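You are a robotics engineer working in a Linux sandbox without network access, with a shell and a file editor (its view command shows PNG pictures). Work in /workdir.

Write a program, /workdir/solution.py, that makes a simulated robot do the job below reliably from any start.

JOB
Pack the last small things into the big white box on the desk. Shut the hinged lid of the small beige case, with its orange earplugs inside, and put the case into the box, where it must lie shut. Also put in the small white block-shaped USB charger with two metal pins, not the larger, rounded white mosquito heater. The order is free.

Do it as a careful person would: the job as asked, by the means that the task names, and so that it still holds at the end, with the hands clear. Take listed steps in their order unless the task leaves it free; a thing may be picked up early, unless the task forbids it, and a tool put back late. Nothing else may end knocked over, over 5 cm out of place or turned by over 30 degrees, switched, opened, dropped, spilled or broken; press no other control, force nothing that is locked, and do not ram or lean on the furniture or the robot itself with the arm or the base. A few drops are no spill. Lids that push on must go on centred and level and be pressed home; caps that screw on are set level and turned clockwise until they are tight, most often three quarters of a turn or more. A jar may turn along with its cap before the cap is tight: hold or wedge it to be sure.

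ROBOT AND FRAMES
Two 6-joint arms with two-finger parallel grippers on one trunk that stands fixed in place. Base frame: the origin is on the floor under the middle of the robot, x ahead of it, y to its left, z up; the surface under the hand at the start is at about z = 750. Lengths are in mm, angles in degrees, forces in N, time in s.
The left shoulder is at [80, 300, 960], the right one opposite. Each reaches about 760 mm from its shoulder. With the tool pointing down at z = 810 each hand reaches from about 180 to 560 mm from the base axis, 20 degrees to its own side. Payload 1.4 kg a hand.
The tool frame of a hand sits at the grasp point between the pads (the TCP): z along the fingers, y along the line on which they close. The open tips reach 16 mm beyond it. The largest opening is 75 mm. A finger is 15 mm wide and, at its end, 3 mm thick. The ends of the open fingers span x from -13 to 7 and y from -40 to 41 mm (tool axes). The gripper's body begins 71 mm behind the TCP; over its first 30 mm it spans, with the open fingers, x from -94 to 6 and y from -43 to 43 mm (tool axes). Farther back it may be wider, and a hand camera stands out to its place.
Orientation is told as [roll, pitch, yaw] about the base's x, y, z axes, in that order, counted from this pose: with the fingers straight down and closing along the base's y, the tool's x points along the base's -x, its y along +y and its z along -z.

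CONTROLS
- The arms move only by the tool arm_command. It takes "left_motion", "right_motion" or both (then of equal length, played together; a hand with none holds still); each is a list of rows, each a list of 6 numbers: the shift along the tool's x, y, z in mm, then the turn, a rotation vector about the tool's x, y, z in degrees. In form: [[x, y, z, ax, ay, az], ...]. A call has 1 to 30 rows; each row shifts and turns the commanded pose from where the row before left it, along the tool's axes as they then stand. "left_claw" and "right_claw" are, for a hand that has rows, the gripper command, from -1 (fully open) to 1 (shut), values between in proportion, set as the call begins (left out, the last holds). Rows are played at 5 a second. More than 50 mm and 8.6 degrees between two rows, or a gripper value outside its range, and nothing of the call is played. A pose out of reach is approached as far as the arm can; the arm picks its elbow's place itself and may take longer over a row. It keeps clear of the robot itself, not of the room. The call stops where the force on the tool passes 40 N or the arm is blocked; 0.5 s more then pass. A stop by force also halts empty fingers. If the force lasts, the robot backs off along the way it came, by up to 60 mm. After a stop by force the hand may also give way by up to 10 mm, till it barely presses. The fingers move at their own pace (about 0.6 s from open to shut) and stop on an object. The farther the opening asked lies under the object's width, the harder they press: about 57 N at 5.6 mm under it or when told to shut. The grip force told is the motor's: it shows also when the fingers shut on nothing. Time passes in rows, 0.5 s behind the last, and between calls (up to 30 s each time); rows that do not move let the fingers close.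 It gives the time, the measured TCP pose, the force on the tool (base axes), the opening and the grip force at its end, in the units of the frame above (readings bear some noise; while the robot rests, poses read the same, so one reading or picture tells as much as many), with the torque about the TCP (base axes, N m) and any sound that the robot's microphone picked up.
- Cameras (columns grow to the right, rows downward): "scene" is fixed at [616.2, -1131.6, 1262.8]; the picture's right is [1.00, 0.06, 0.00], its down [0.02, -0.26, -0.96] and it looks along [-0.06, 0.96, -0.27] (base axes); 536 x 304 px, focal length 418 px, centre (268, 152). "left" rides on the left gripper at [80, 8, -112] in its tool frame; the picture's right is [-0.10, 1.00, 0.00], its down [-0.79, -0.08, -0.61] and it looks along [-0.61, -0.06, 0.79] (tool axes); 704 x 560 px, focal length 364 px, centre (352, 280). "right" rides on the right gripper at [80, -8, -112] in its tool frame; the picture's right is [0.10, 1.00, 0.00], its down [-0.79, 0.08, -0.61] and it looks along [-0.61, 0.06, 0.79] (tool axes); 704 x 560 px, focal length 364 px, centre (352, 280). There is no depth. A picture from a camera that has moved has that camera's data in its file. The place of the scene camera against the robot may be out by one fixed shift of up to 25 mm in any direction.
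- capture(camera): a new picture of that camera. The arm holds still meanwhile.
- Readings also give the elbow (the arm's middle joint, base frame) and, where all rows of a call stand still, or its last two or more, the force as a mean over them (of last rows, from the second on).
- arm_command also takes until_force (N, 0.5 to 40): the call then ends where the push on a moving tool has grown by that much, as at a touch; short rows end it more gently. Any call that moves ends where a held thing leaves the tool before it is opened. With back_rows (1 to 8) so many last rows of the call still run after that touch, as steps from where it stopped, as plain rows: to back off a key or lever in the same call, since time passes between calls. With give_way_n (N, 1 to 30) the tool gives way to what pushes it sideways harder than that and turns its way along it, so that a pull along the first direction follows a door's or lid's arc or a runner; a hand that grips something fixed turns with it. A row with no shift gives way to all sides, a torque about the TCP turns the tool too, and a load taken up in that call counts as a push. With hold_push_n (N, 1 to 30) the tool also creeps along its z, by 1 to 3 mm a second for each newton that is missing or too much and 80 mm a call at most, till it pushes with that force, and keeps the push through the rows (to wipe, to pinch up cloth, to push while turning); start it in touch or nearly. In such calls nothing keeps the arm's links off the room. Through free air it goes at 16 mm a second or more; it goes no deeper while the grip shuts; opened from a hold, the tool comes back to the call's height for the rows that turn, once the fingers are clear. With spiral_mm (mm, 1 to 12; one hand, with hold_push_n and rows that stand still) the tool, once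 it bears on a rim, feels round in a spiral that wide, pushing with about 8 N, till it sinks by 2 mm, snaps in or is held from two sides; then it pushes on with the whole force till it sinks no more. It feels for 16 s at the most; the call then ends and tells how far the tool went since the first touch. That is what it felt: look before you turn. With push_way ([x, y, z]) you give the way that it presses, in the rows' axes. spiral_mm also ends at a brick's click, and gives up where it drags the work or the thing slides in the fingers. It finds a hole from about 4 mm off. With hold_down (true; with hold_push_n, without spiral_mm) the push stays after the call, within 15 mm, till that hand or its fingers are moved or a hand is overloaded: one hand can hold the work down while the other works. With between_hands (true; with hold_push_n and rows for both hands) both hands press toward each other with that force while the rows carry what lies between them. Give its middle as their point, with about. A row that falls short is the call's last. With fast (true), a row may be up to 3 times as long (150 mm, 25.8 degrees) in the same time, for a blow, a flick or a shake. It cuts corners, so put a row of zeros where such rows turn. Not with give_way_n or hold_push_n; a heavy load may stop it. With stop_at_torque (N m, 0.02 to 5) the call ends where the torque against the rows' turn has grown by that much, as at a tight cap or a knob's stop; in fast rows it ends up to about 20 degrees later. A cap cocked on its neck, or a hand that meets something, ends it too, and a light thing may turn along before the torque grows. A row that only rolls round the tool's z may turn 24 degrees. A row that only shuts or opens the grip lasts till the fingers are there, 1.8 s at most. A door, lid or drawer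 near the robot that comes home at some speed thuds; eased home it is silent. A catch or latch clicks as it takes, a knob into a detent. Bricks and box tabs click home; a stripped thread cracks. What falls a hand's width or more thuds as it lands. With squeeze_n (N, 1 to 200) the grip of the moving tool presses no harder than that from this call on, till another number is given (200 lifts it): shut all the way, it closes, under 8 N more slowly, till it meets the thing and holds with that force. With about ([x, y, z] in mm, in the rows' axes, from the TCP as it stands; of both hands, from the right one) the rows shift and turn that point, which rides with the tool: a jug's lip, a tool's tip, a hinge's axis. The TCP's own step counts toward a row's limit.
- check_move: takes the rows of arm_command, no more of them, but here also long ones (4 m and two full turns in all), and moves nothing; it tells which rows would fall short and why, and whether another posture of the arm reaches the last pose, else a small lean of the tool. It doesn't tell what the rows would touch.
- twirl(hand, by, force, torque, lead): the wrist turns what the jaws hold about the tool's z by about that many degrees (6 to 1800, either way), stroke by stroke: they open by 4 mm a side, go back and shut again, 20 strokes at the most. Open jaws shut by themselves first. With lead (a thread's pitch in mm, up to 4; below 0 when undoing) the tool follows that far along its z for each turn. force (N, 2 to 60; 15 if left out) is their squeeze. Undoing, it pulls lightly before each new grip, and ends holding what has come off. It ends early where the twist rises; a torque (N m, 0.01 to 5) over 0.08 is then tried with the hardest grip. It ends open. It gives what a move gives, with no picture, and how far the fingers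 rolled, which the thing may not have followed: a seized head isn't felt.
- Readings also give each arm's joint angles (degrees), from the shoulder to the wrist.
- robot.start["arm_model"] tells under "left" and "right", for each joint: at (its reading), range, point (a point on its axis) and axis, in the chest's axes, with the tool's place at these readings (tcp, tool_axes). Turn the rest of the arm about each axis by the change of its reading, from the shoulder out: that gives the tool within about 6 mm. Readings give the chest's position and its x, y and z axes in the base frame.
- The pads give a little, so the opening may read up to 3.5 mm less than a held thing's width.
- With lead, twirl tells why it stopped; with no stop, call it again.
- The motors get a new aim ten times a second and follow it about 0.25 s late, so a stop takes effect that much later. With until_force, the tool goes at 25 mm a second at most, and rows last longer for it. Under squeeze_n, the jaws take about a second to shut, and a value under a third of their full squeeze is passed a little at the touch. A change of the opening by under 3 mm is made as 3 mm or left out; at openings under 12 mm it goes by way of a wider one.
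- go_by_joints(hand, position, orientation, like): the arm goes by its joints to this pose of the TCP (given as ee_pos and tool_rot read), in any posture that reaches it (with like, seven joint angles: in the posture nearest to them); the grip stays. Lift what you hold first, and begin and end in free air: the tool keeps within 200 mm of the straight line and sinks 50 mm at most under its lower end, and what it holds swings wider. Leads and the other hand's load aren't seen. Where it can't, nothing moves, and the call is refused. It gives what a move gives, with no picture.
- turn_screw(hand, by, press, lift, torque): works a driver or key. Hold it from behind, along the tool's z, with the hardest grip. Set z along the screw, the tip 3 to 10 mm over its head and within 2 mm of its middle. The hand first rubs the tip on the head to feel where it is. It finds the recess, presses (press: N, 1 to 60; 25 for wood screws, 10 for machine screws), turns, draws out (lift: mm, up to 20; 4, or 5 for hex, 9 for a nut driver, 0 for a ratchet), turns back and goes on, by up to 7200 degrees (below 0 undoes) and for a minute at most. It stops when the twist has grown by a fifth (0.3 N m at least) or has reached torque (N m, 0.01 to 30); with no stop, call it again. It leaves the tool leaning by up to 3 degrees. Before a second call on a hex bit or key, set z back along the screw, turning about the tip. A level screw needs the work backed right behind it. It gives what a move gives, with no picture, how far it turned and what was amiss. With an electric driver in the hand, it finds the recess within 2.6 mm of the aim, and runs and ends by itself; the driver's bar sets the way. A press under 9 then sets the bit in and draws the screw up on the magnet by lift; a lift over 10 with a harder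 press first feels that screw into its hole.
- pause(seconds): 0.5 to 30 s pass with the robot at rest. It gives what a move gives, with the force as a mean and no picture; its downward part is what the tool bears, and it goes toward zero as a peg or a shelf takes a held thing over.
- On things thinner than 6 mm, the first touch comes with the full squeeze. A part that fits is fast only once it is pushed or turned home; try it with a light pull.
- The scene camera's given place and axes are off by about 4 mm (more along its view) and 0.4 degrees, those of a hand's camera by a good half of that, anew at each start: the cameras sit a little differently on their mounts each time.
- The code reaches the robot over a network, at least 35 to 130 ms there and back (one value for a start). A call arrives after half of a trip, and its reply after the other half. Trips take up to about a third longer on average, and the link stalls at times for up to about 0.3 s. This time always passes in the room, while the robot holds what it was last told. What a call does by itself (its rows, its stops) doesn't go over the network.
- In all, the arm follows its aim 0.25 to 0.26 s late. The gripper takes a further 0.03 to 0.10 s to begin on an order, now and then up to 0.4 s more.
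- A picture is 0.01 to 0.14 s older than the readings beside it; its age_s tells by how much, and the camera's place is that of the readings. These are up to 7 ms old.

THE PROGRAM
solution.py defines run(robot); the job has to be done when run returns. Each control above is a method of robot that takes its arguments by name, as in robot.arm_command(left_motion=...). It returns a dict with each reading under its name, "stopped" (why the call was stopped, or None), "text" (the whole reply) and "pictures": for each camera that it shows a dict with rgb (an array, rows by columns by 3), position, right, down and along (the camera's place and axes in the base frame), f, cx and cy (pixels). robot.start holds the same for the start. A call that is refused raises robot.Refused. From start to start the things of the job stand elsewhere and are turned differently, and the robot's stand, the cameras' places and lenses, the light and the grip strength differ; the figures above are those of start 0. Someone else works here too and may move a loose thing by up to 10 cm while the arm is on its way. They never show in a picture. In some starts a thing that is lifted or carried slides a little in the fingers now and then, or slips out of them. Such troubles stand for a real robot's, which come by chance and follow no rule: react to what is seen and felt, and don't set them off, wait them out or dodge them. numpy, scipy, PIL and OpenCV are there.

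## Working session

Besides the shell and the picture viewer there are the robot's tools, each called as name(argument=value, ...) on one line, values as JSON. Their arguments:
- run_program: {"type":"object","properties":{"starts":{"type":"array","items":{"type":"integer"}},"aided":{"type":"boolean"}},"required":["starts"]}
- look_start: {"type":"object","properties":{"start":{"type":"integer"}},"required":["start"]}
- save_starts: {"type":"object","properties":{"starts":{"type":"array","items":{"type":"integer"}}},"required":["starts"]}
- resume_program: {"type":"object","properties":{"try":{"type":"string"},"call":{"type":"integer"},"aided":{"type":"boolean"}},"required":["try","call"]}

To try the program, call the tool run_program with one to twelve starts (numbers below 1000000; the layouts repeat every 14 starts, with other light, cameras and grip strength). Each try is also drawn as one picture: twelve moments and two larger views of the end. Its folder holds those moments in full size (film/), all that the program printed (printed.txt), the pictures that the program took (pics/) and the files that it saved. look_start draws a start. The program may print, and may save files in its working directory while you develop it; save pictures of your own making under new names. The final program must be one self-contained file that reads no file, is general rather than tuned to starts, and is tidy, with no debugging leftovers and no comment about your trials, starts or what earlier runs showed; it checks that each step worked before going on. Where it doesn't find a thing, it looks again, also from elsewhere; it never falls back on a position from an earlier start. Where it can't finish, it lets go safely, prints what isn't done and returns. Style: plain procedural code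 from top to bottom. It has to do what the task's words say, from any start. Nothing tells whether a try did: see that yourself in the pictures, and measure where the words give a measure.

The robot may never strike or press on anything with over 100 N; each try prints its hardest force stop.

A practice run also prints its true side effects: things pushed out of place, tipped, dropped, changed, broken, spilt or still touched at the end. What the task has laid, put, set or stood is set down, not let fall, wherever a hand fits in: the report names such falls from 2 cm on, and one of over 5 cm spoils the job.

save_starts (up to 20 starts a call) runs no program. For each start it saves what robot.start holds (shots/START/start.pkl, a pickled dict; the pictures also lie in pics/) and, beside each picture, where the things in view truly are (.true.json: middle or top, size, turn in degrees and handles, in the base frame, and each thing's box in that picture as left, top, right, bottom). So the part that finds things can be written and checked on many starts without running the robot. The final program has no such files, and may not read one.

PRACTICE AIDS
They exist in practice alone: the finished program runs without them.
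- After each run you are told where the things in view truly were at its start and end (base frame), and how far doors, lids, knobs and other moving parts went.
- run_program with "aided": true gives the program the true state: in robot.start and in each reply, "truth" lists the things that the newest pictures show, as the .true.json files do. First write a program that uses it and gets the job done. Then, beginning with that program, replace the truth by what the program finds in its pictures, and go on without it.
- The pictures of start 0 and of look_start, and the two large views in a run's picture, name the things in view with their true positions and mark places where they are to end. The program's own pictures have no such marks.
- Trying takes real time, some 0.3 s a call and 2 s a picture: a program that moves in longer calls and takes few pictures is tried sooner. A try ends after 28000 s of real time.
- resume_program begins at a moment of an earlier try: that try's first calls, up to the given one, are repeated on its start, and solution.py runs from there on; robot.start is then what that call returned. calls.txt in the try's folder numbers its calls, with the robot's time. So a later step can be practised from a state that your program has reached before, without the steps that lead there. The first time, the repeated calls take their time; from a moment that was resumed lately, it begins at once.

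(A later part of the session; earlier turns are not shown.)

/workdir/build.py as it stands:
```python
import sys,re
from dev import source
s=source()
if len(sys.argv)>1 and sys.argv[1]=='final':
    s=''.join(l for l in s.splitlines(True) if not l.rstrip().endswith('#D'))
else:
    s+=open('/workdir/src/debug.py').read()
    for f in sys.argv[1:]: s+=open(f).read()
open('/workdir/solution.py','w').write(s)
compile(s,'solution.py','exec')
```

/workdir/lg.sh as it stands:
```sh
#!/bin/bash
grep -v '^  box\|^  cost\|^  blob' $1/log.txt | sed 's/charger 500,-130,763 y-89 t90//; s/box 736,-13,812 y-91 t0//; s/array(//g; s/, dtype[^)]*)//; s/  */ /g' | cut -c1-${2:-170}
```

```bash
cd /workdir && python3 sm.py 056 | cut -c1-400; awk '/DROPPED case/{n++} n>=3' runs/056_start9/log.txt | grep -v "settle\|  box\|cost\|blob\|follow\|  spot" | awk '/box 7[4-9]/{k++} k<3' | sed 's/charger 500,-130,763 y-89 t90//; s/box 736,-13,812 y-91 t0//; s/lid -\?0//' | cut -c1-150 | grep -v "travel hop" | tail -48
```

```text
start0 t448 lid2 grip13 entry2 case 697,-110,770 t20 chg 714,-170,785 t90 | case rel 695,-106,786 chg rel 715,-170,787 | news ['1456 0', '1660 0']
start2 t425 lid2 grip13 entry3 case 688,-61,769 t19 chg 699,-123,785 t90 | 115:the force on the tool passed 134:the force on the tool passed case rel 687,-59,779 chg rel 700,-122,789 | news ['2252 0', '1772 0']
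start5 t442 lid2 grip12 entry2 case 705,-54,772 t12 chg 707,-120,785 t90 | case rel 707,-53,792 chg rel 707,-121,787 | news ['2424 0', '2272 0']
start7 t433 lid2 grip13 entry2 case 696,-55,771 t15 chg 716,-123,785 t90 | case rel 701,-53,787 chg rel 716,-122,787 | news ['932 0', '1944 0']
start9 t702 lid6 grip15 entry2 box 761,-15,812 t0 case 755,-60,768 t18 chg 730,-123,786 t90 | 106:the held thing left the tool 106:box MOVED 756,-14 141:the held thing left the tool case rel 737,-59,799 chg rel 732,-122,806 | news ['20644 0', '20332 0', '2356 0']
start11 t486 lid2 grip16 entry2 case 732,-64,774 t163 chg 705,-124,785 t90 | case rel 702,-57,806 chg rel 703,-122,802 | news ['3112 0', '2300 0']
DROPPED case
   >81 t180 [552.6 -61.1 860. ] F [-6. -3. -0.] w 0.0 5.1   case 592,-75,771 y-140 t72    
   @82 LOOK True {}
   >83 t183 [ 514.5 -139.3  949.8] F [4. 2. 1.] w 0.0 4.8   case 592,-75,771 y-140 t72    
   @84 LOOK True {'charger': ('char', array([ 500.3, -144.8,   90.6,   -0. ,    0.1]), 0.92)}
   >85 t189 [ 538.1 -112.3  933.8] F [-4. -3. -1.] w 0.0 4.7   case 592,-75,771 y-140 t72    
   @86 LOOK True {'charger': ('char', array([ 501.9, -142.8,   90.3,    0. ,    0.1]), 0.96)}
   >87 t198 [ 540.9 -101.4  934.8] F [-8. -3. -2.] w 0.0 4.2   case 592,-75,771 y-140 t72    
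   >88 t199 [ 540.8 -101.1  935.7] F [-6. -1. -2.] w 0.0 4.7   case 592,-75,771 y-140 t72    
   @89 LOOK True {}
   >90 t206 [ 381.  -100.4  981.7] F [2. 0. 0.] w 0.0 5.2   case 592,-75,771 y-140 t72    
   @91 LOOK True {'charger': ('char', array([ 501.7, -144.7,   90.3,    0. ,    0. ]), 0.9)}
   >92 t210 [381.9  50.3 970. ] F [-4. -5. -3.] w 0.0 4.7   case 592,-75,771 y-140 t72    
   @93 LOOK True {'case': ('upri', array([590.5, -77.1, 309.8,   0. ,   0. ]), 0.67)}
   >94 t216 [557.  -62.6 859. ] F [-3. -1.  1.] w 0.0 5.0   case 592,-75,771 y-140 t72    
   @95 LOOK True {}
   >96 t219 [ 539.9 -164.3  944.8] F [-1.  1. -2.] w 0.0 4.6   case 592,-75,771 y-140 t72    
   @97 LOOK True {}
   >98 t224 [ 548.6 -126.4  931.9] F [ 2.  0. -1.] w 0.0 4.6   case 592,-75,771 y-140 t72    
   @99 LOOK True {'charger': ('char', array([ 501.6, -143.2,   90.3,    0. ,    1.6]), 1.0)}
   >100 t232 [509.  -77.5 924.4] F [5. 3. 1.] w 0.0 5.4   case 592,-75,771 y-140 t72    
   @101 LOOK True {'case': ('upri', array([589.5, -75.5, 310. ,   0. ,   0. ]), 0.62)}
 grip plan 0.0 50.0 0.0 10.0 inf -53.0
 grip plan 0 50 22 -9 12.8 10.0
 grip plan 0 50 22 -9 12.8 10.0
   >102 t237 [578.8 -66.5 849.2] F [-5. -4.  1.] w 74.7 0.0   case 592,-75,771 y-140 t72    
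   @103 LOOK False {'case': ('upri', array([586. , -77.3, 133.2,   0. ,   6.3]), 0.6)}
 still there [ 0.  -3.4  4.   0.   0. ] 0.52
 grip plan 0 50 22 -9 12.8 10.0
   >104 t239 [578.8 -65.5 822.5] F [0. 1. 2.] w 74.7 0.0   case 592,-75,771 y-140 t72    
   >105 t241 [578.5 -65.2 790.4] F [-0.  0.  2.] w 74.7 0.0   case 592,-75,771 y-140 t72    
   >106 t244 [573.7 -67.3 785. ] F [-3. -2. -0.] w 0.0 3.5   case 616,-78,771 y-175 t69 box 756,-14,812 y-89 t0   stopped in row 2 (right hand): the h
   >107 t245 [573.7 -67.3 785. ] F [-2. -1.  0.] w 0.0 3.5   case 616,-78,771 y-175 t69 box 756,-14,812 y-89 t0   
```

```bash
cd /workdir && ls && wc -l src/*.py && python3 build.py final && awk 'length>120' solution.py | head && wc -l solution.py
```

```text
base.py
build.py
data.py
dev.py
ed.py
exp.py
fit0.png
fit11.png
fit13.png
fit2.png
fit3.png
fit4.png
fit5.png
fit7.png
fit9.png
fits.pkl
lg.sh
m.png
m1.png
m2.png
m_scene.png
mont.py
old
opt1.py
pics
pk.py
pl.sh
poses.py
reg.py
runs
shots
sm.py
solution.py
src
start0
summ.py
t1.py
t10.py
t11.py
t12.py
t13.py
t14.py
t15.py
t16.py
t17.py
t18.py
t19.py
t2.py
t20.py
t21.py
t22.py
t23.py
t24.py
t25.py
t26.py
t27.py
t28.py
t29.py
t3.py
t30.py
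t31.py
t32.py
t33.py
t34.py
t35.py
t36.py
t37.py
t38.py
t39.py
t4.py
t40.py
t41.py
t42.py
t43.py
t44.py
t45.py
t46.py
t47.py
t48.py
t49.py
t5.py
t50.py
t51.py
t52.py
t6.py
t7.py
t8.py
t9.py
things.pkl
vis.py
vis2.py
x1.py
x10.py
x11.py
x12.py
x13.py
x14.py
x15.py
x16.py
x17.py
x18.py
x2.py
x3.py
x4.py
x5.py
x6.py
x7.py
x8.py
x9.py
   38 src/debug.py
  161 src/p1_geometry.py
  246 src/p2_box.py
  218 src/p3_things.py
  283 src/p4_motion.py
  433 src/p5_task.py
 1379 total
1321 solution.py
```

```bash
cd /workdir && cat src/p5_task.py
```

```text
# ---------------------------------------------------------------- shutting the lid

def still_there(arm, name, thing):
    """A last look from above a thing. Gives its best known state, or None if it is seen to have moved."""
    view = look(arm)
    seen = view["things"].get(name)
    if seen is None or seen["score"] < 0.8:
        seen = fit_thing(view, camera_of(arm, view), thing["shape"], thing["state"])
    if seen.get("hidden"):
        return thing
    change = seen["state"] - thing["state"]
    log(" still there", np.round(change, 1), np.round(seen["score"], 2))  #D
    if seen["score"] < 0.3 or np.linalg.norm(change[:2]) > 10 or abs(wrap(change[2], 180)) > 12:
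        return None
    arm["things"][name] = seen if seen["score"] > 0.8 and seen["shape"] == thing["shape"] else thing
    return arm["things"][name]


def plan_lid(arm, case):
    """A path of the shut fingertips that comes down behind the lid and follows it round its hinge.

    An upright lid is only tipped over, by its top, as the light case slides away from a push
    lower down. Fingers that overhang it would press on its edge and jam it, so they lean along
    the hinge or away from the lid where the arm can reach that.
    """
    origin, axes = on_desk(case["state"][:3])
    lid = max(case["state"][3], 0)
    last, radius = (52, 35) if lid > 72 else (0, 28)
    angles = np.radians(np.r_[lid, np.linspace(lid, last, int((lid - last) / 14) + 2)])
    above = np.r_[np.interp(lid, [30, 90], [22, 30]), [11] * (len(angles) - 1)]
    arc = np.c_[above * np.sin(angles) - radius * np.cos(angles), 0 * angles,
                above * np.cos(angles) + radius * np.sin(angles)]
    arc[0, 2] = max(arc[0, 2], arc[1, 2])
    tips = (HINGE + arc) @ axes.T + origin + np.clip(case["state"][4], -3, 3) * UP
    tips = np.r_[[np.r_[tips[0, :2], DESK + 85]], tips]
    turns, leans, rolls = np.mgrid[-180:180:15, 10:41:10, -15:16:15].reshape(3, -1)
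    R = tool_axes(case["state"][2] + turns, leans, rolls)[:, None]
    q, reached = solve(arm, tips - R @ FINGERTIP, R)
    overhang = np.degrees(np.arcsin(R[:, 0, :, 2] @ axes[:, 0]))
    cost = (np.maximum(overhang, 0) / 5 * (lid > 60) + leans / 20 + np.abs(rolls) / 15
            + np.maximum(45 - q[..., 2].min(1), 0) / 10)
    cost[~reached.all(1) | (clearance(arm, q, 0, "case").min(1) < 8)] = np.inf
    best = cost.argmin()
    log(" lid plan", turns[best], leans[best], rolls[best], np.round(overhang[best]), np.round(cost[best], 1), np.round(q[best][:, 2].min()))  #D
    return (q[best], last) if cost[best] < 7.5 else None


def push_lid(arm, case, plan):
    """One stroke on the lid. Where that lays the lid down, it is pressed till its catch clicks."""
    path, last = plan
    if not (travel(arm, path[0], 0) and settle(arm, 4) and still_there(arm, "case", case)):
        return
    arm["clicked"] = False
    if play(arm, path[1:2], step=12.0) and settle(arm, 3.5) and follow(arm, path[2:], 8.0) and last == 0:
        p, R = true_chain(arm, path[-1], arm["cal"])[:2]
        for q in solve(arm, p - np.outer([6, 12, 20, 30], UP), R, path[-1])[0]:
            if arm["clicked"] or not play(arm, [q], step=8.0):
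                break
    lift_clear(arm, 50)
    arm["things"]["case"] = dict(case, state=np.r_[case["state"][:3], last, 0])


# ---------------------------------------------------------------- picking up

def plan_grip(arm, thing, rough=False):
    """Joint angles from above a thing down to a grip across it, and the width of that grip.

    The hand leans as it will in the box, so that the thing arrives there level, and takes the
    case ahead of its middle, so that it comes to lie nearer the robot than the fingers do.
    A rough grip, which only serves to shift the thing on the desk or lay it flat, may also be askew.
    """
    size, state, name = SIZES[thing["shape"]], thing["state"], thing["shape"].split()[-1]
    sides = [0, 180] if (thing["shape"] == "charger" and not rough) or state[3] > SHUT else [0, 180, 90, -90]
    twists, aheads = ([0, -22, 22], [0, -4, -9]) if rough else ([0], [AHEAD * (name == "case")])
    options = np.meshgrid(sides, [50, 41, 35, 28, 20, 10, 0, -10, -20], twists, aheads)
    turns, leans, twists, aheads = np.reshape(options, (4, -1))
    crosswise, on_edge = turns % 180 != 0, thing["shape"] in ON_EDGE
    over_pins = crosswise & (thing["shape"] == "charger")
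    widths = np.where(crosswise, size[0] + PIN_LENGTH * over_pins, size[1])
    R = tool_axes(state[2] + turns + twists, leans)[:, None]
    pads = (np.r_[state[:2], DESK + np.clip(state[4], -4, 5) + size[2] - 4.5 - 2 * (state[3] > SHUT)]
            + aheads[:, None] * turn(UP, state[2] + turns)[..., 0])
    q, reached = solve(arm, pads[:, None] + np.outer([58, 32, 16, 0], UP) - R @ PAD, R)
    gaps = np.array([clearance(arm, path, min(width + 26, 75), name).min() for path, width in zip(q, widths)])
    cost = (np.abs(leans - (25 if rough and not on_edge else 50)) / 10 + crosswise * (8 if on_edge else 1.5)
            + np.maximum(16 - gaps, 0) / 1.5 + 5 * over_pins + np.abs(twists) / 4 + np.abs(aheads) / 3)
    cost[~reached.all(1) | (gaps < (4 if rough else 11))] = np.inf
    best = cost.argmin()
    log(" grip plan", turns[best], leans[best], twists[best], aheads[best], np.round(cost[best], 1), np.round(gaps[best]))  #D
    return (q[best], widths[best]) if np.isfinite(cost[best]) else None


def holds(arm):
    return arm["load"] is not None and grip_width(arm) > 15 and arm["reply"][arm["hand"] + "_grip_force"] > 5


def has_slid(arm, view):
    """Whether the seam of the case has left its place in the picture since it was gripped.

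    That is heeded three times at most. A blank face tells nothing, nor do the charger's glinting pins.
    """
    pixels = project(view, view["mount"], arm["load"])
    (left, top), (right, bottom) = np.int32(pixels.min(0) + np.ptp(pixels, axis=0) * [[0.25, 0.15], [0.75, 0.7]])
    then, now = (cv2.GaussianBlur(seen["light"], (0, 0), 1) - cv2.GaussianBlur(seen["light"], (0, 0), 4)
                 for seen in (arm["as gripped"], view))
    markings = then[top:bottom, left:right]
    match = cv2.matchTemplate(now[top - 12:bottom + 12, left - 6:right + 6], markings, cv2.TM_CCOEFF_NORMED).max()
    log(" slide %.2f %.3f" % (match, markings.std()))  #D
    slid = arm["taken"][0] == "case" and match < 0.38 and markings.std() > 0.04 and arm["slides"] < 3
    arm["slides"] += slid
    return slid


def pick_up(arm, name, thing, rough=False):
    """Grips a thing and lifts it. Tells whether it is held."""
    plan = plan_grip(arm, thing, rough)
    if plan is None or not travel(arm, plan[0][0], min(plan[1] + 26, 75)):
        return False
    thing = still_there(arm, name, thing)
    plan = thing and plan_grip(arm, thing, rough)
    if plan is None:
        return False
    path, width = plan
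    if not (travel(arm, path[1], min(width + 26, 75), name) and settle(arm)
            and play(arm, path[2:], step=10.0) and settle(arm)):
        lift_clear(arm)
        return False
    set_grip(arm, 0, squeeze_n=35)
    set_grip(arm, 0)
    p, R = hand_pose(arm)
    origin, axes = on_desk(thing["state"][:3])
    size = np.add(SIZES[thing["shape"]], [2 * PIN_LENGTH * (thing["shape"] == "charger"), 0, 0])
    block = np.mgrid[-0.5:0.6:0.5, -0.5:0.6:0.5, 0:2].reshape(3, -1).T * size
    arm["load"], arm["taken"] = (block @ axes.T + origin + thing["state"][4] * UP - p) @ R, (name, thing, path)
    if not (holds(arm) and (rough or abs(grip_width(arm) + 1.5 - width) < 7)):
        release(arm)
        return False
    del arm["things"][name]
    arm["as gripped"] = snap(arm)
    if play(arm, path[-2::-1], step=15.0) and holds(arm) and (rough or not has_slid(arm, snap(arm))):
        return True
    set_down(arm)
    return False


def release(arm):
    set_grip(arm, min(grip_width(arm) + 20, 75))
    arm["load"] = None
    lift_clear(arm)


def free_place(arm, thing, path, least):
    """The way down to the nearest roomy place on the desk, at least so far from where a thing lay, and the shift.

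    For a case that stood on its edge the hand's lean changes, so that it comes to lie flat.
    """
    foot, heading, _ = near_wall(arm)
    p, R = true_chain(arm, path, arm["cal"])[:2]
    if thing["shape"] in ON_EDGE and grip_width(arm) > 30:
        lean = -np.degrees(np.arcsin(R[-1, 2, 0]))
        R = R @ turn((0, 1, 0), lean - (-15 if lean > 17 else 50))
        p = p + (DESK - p[-1, 2] - (arm["load"] @ R[-1, 2]).min()) * UP
    places = foot + np.mgrid[-200:-109:30, -180:91:30, :1].reshape(3, -1).T @ turn(UP, heading).T
    shifts = np.r_[np.zeros((1, 3)), places - on_desk(thing["state"][:3])[0]]
    paths, reached = solve(arm, p + shifts[:, None], R, path)
    room, distance = clearance(arm, paths[:, :3], 75).min(1), np.linalg.norm(shifts, axis=1)
    best = (distance + 300 * (distance < least) + 30 * np.maximum(20 - room, 0) + 1e5 * ~reached.all(1)).argmin()
    log(" place", np.round(shifts[best]), np.round(room[best]))  #D
    return paths[best], shifts[best]


def set_down(arm, least=0):
    """Sets what the hand holds back on the desk, at least so far from where it lay.

    What has slipped out is noted as lying under the hand, so that it is sought there first.
    """
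    for _ in range(5):
        if arm["load"] is None:
            return
        name, thing, path = arm["taken"]
        if not holds(arm):
            arm["things"][name] = dict(thing, state=np.r_[hand_pose(arm)[0][:2], thing["state"][2:]])
            arm["load"], arm["astray"] = None, True
            return
        path, shift = free_place(arm, thing, path, least)
        if travel(arm, path[0]):
            settle(arm)
            play(arm, path[1:], step=10.0)
            release(arm)
            arm["things"][name] = dict(thing, state=thing["state"] + np.r_[shift[:2], 0, 0, 0])
        else:
            lift_clear(arm, 30)


def shift_to_middle(arm, name, thing):
    """Moves a thing that lies awkwardly toward the open desk before the box."""
    if pick_up(arm, name, thing, rough=True):
        set_down(arm, 40)


# ---------------------------------------------------------------- setting down in the box

def near_wall(arm):
    """The middle of the foot of the wall that faces the robot, its inward heading and its length."""
    box = arm["boxes"][-1]
    k = int(np.round(wrap(-box[2]) / 90)) % 4
    heading = wrap(box[2] + 90 * k)
    return on_desk(box)[0] - turn(UP, heading)[:, 0] * BOX[k % 2] / 2, heading, BOX[1 - k % 2]


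def way_in(spot):
    """Joint angles from over the rim down to the spot: the shoulder lowers the hand and the wrist keeps its lean."""
    return spot + np.outer([14, 11.5, 9, 7, 5, 3.5, 2.2, 1, 0], [0, -1, 0, 1, 0, 0])


def load_foot(arm, q):
    """The middle of the underside of the load."""
    p, R = true_chain(arm, q, arm["cal"])[:2]
    return p + R @ arm["load"][::2].mean(0)


def plan_spot(arm, lane, width, margin):
    """Joint angles that bring the load low in the box, a lane's distance from the wall on the arm's side.

    The hand dips in with the near wall between its body and its camera; the margin is for its
    front part. Where reach is to spare, the elbow bends more and the margin grows.
    """
    foot, heading, length = near_wall(arm)
    frame = turn(UP, heading)
    along = arm["side"] * (length / 2 - lane)
    front = np.r_[spheres_of(arm, width)[:, 2] > -95, [False] * 5]

    def limits(x):
        q, spare = x[:6], x[6]
        gaps = sphere_gaps(arm, way_in(q)[4:], width).min(0) - np.where(front, margin + spare, 7)
        slant = 100 * true_chain(arm, q, arm["cal"])[1][2, 1]
        depth, _, drop = (load_foot(arm, q) - foot) @ frame - [55, along, CONTENTS]
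        return np.r_[gaps, depth, drop, 14 - slant, 14 + slant]

    def cost(x):
        _, aside, drop = (load_foot(arm, x[:6]) - foot) @ frame - [0, along, CONTENTS]
        return (drop ** 2 / 16 + aside ** 2 / 2 - 0.45 * x[2] - 0.5 * x[6]) / 20

    def improve(x):
        bounds = np.clip(x[:6, None] + [-9, 9], arm["range"][:, :1], arm["range"][:, 1:])
        return minimize(cost, x, method="SLSQP", bounds=[*bounds, (0, 4)],
                        constraints={"type": "ineq", "fun": limits}, options={"maxiter": 40, "ftol": 1e-3}).x

    leans, depths, heights = np.mgrid[42:63:4, 60:100:6, 50:85:8].reshape(3, -1)
    asides = np.full(len(leans), arm["side"] * (length / 2 - max(lane, 75)))
    seeds = solve(arm, foot + np.c_[depths, asides, heights] @ frame.T, tool_axes(heading, leans))[0]
    seeds = sorted(np.c_[seeds, 0 * leans], key=lambda x: load_foot(arm, x[:6])[2] - 4 * min(limits(x).min(), 0))
    for x in sorted((improve(improve(seed)) for seed in seeds[:3]), key=cost):
        log("  spot", np.round(load_foot(arm, x[:6])), np.round(x), np.round(limits(x).min(), 1))  #D
        if (limits(x).min() > -1 and load_foot(arm, x[:6])[2] < HIGHEST_RELEASE - 3
                and clearance(arm, way_in(x[:6]), width).min() > 2):
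            return x[:6]
    return None


def sight_rim(arm, spot):
    """Measures the box afresh from a little way before the spot and from right above it.

    Tells whether it was seen there, standing about where it was thought to be. A load that
    has slid in the fingers is not taken over the box, but set down to be gripped anew.
    """
    (foot, heading, _), seen = near_wall(arm), False
    p, R = true_chain(arm, way_in(spot)[0], arm["cal"])[:2]
    frame = turn(UP, heading)
    before = solve(arm, p + frame @ [-100, 0, 45], turn(frame[:, 1], 6) @ R, spot)[0]
    for q in (before, way_in(spot)[0] + [0, -2, 0, 2, 0, 0]):
        if not (travel(arm, q) and rest(arm, 1.0) and holds(arm)):
            return False
        view = look(arm)
        seen = seen or view["box seen"]
        if q is before and has_slid(arm, view):
            set_down(arm)
        if not holds(arm) or np.linalg.norm(near_wall(arm)[0] - foot) > 20:
            return False
    return seen


def lower_in(arm, spot, width):
    """Lowers the load from over the rim to the spot and lets go, unless the hand is held up too high."""
    path = way_in(spot)
    heights = true_chain(arm, path, arm["cal"])[0][:, 2]
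    log(" entry", np.round(true_chain(arm, path[[0, 4, 8]], arm["cal"])[0]).tolist(), np.round(clearance(arm, path, width)), np.round(spot))  #D
    free = follow(arm, path[1:], 5.0)
    if rest(arm, 1.0) and free and holds(arm) and hand_pose(arm)[0][2] > heights[-1] + 4:
        follow(arm, path[-1:], 5.0)
        rest(arm, 1.0)
    height = hand_pose(arm)[0][2]
    log(" down", free, np.round(hand_pose(arm)[0], 1), np.round(clearance(arm, joints(arm), width), 1))  #D
    arrived = not holds(arm) or (height < heights[-1] + 15 and load_foot(arm, joints(arm))[2] < HIGHEST_RELEASE)
    if arrived:
        set_grip(arm, width)
        arm["load"] = None
    for _ in range(3):
        if follow(arm, path[heights > hand_pose(arm)[0][2] + 5][::-1], 8.0):
            break
    return arrived


def put_in_box(arm, lane):
    """Carries the load into the box and sets it down. Tells whether it left the hand in there."""
    width, margin = min(grip_width(arm) + 9, 75), 8
    for _ in range(5):
        spot = plan_spot(arm, lane, width, margin) if holds(arm) else None
        if spot is None:
            break
        spot = plan_spot(arm, lane, width, margin) if sight_rim(arm, spot) else None
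        if spot is not None and travel(arm, way_in(spot)[0]) and rest(arm, 1.0) and holds(arm):
            if lower_in(arm, spot, width):
                return True
            margin += 4
    return False


def peek(arm, lane, earlier=None):
    """The floor of the box as seen from above a lane, as a map of colours with 2 mm to the pixel."""
    foot, heading, length = near_wall(arm)
    if earlier and earlier["stand"] == len(arm["boxes"]):
        q = earlier["q"]
    else:
        target = foot + turn(UP, heading) @ [85, arm["side"] * (length / 2 - lane), CONTENTS]
        q = aim_camera(arm, target, 300, heading - 120 * arm["side"], 0)
    if q is None or not travel(arm, q, 0):
        return None
    view = look(arm)
    origin, axes = on_desk(arm["boxes"][-1])
    half = BOX / 2 - 8
    grid = np.mgrid[-half[0]:half[0]:2, -half[1]:half[1]:2, 20:21][..., 0].transpose(1, 2, 0)
    pixels = project(view, camera_of(arm, view), grid @ axes.T + origin)
    colours = sample(cv2.GaussianBlur(view["rgb"], (0, 0), 1.5), pixels)
    return {"q": q, "stand": len(arm["boxes"]), "colours": np.log(colours + 10),
            "shown": sample(view["free"], pixels) > 0.99}


def news_in_box(arm, lane, before):
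    """The areas (mm2) of what has come into the box since an earlier peek, and of what is orange in that.

    Both are zero where the two peeks differ by more than one thing can account for.
    """
    after = peek(arm, lane, before)
    if before is None or after is None:
        return 0, 0
    shown = before["shown"] & after["shown"]
    olds = [np.roll(before["colours"], shift, (0, 1)) for shift in np.mgrid[-4:5, -4:5].reshape(2, -1).T]
    olds = [old + np.median((after["colours"] - old)[shown], axis=0) for old in olds]
    old, window = min(olds, key=lambda old: np.abs(after["colours"] - old)[shown].sum()), np.ones((5, 5), np.uint8)
    change = np.maximum(after["colours"] - cv2.dilate(old, window), cv2.erode(old, window) - after["colours"]).max(-1)
    new = cv2.morphologyEx(np.uint8(change * shown > 0.1), cv2.MORPH_OPEN, window[:3, :3]) > 0
    redness = after["colours"][..., 0] - after["colours"][..., 1]
    orange = new & (redness > np.median(redness[shown]) + 0.4)
    log(" news", 4 * new.sum(), 4 * orange.sum())  #D
    PEEKS.append((before, after, new))  #D
    return (4 * new.sum(), 4 * orange.sum()) if 4 * new.sum() < 8000 else (0, 0)


# ---------------------------------------------------------------- the job

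def park(arm):
    """Puts down whatever the hand holds and takes it back to where it began."""
    set_down(arm)
    for _ in range(3):
        if travel(arm, arm["home"], None if holds(arm) else 75):
            break
        lift_clear(arm)


def fetch(arm, helper, name):
    """The other hand brings a thing that the packing hand cannot see or get at. Tells whether it found it."""
    park(arm)
    helper["things"], helper["astray"] = dict(arm["things"]), arm["astray"]
    thing = examine(helper, name) if len(helper["views"]) >= 5 or survey(helper) else None
    if thing:
        shift_to_middle(helper, name, thing)
        arm["things"][name] = helper["things"].get(name, thing)
    park(helper)
    return thing is not None


def pack(arm, helper, name):
    """Gets one thing into the box, trying again after whatever goes wrong. Gives what is amiss, or None."""
    before, heading, presses, carried, placed = peek(arm, LANES[name]), None, 0, False, False
    for _ in range(14):
        if holds(arm) or holds(helper):
            break
        thing = examine(arm, name, heading)
        if thing is None:
            new, orange = news_in_box(arm, LANES[name], before) if carried else (0, 0)
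            if placed or new > 400:
                return "the case lies open in the box" if name == "case" and orange > 150 else None
            if not fetch(arm, helper, name):
                return f"the {name} was not found"
            continue
        to_shut = name == "case" and (thing["state"][3] > SHUT or (not arm["clicked"] and presses < 2))
        plan = plan_lid(arm, thing) if to_shut else plan_grip(arm, thing)
        if plan is None or thing["shape"] in ON_EDGE:
            if plan_grip(arm, thing, rough=True):
                shift_to_middle(arm, name, thing)
            else:
                fetch(arm, helper, name)
        elif to_shut:
            presses += thing["state"][3] <= SHUT
            push_lid(arm, thing, plan)
            heading = bearing(arm, thing["state"])
            heading += wrap(thing["state"][2] + 90 - heading, 180)
        elif pick_up(arm, name, thing):
            carried, placed = True, put_in_box(arm, LANES[name])
            set_down(arm)
            new, orange = news_in_box(arm, LANES[name], before) if placed else (0, 0)
            if new > 400 and name not in arm["things"]:
                return "the case lies open in the box" if name == "case" and orange > 150 else None
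    return f"the {name} is not in the box"


def run(robot):
    """The right hand packs; the left one only fetches what the right one cannot get at."""
    arm, helper = new_arm(robot, "right"), new_arm(robot, "left")
    amiss = {name: f"the {name} is not in the box" for name in LANES}
    try:
        if survey(arm):
            for name in LANES:
                amiss[name] = pack(arm, helper, name)
        else:
            amiss["box"] = "the box was not found"
    except robot.Refused as refusal:
        amiss["refusal"] = f"the robot refused a move ({refusal})"
    park(helper)
    park(arm)
    faults = [fault for fault in amiss.values() if fault]
    print("Not done: " + "; ".join(faults) if faults else "The charger and the shut case are in the box.")
```

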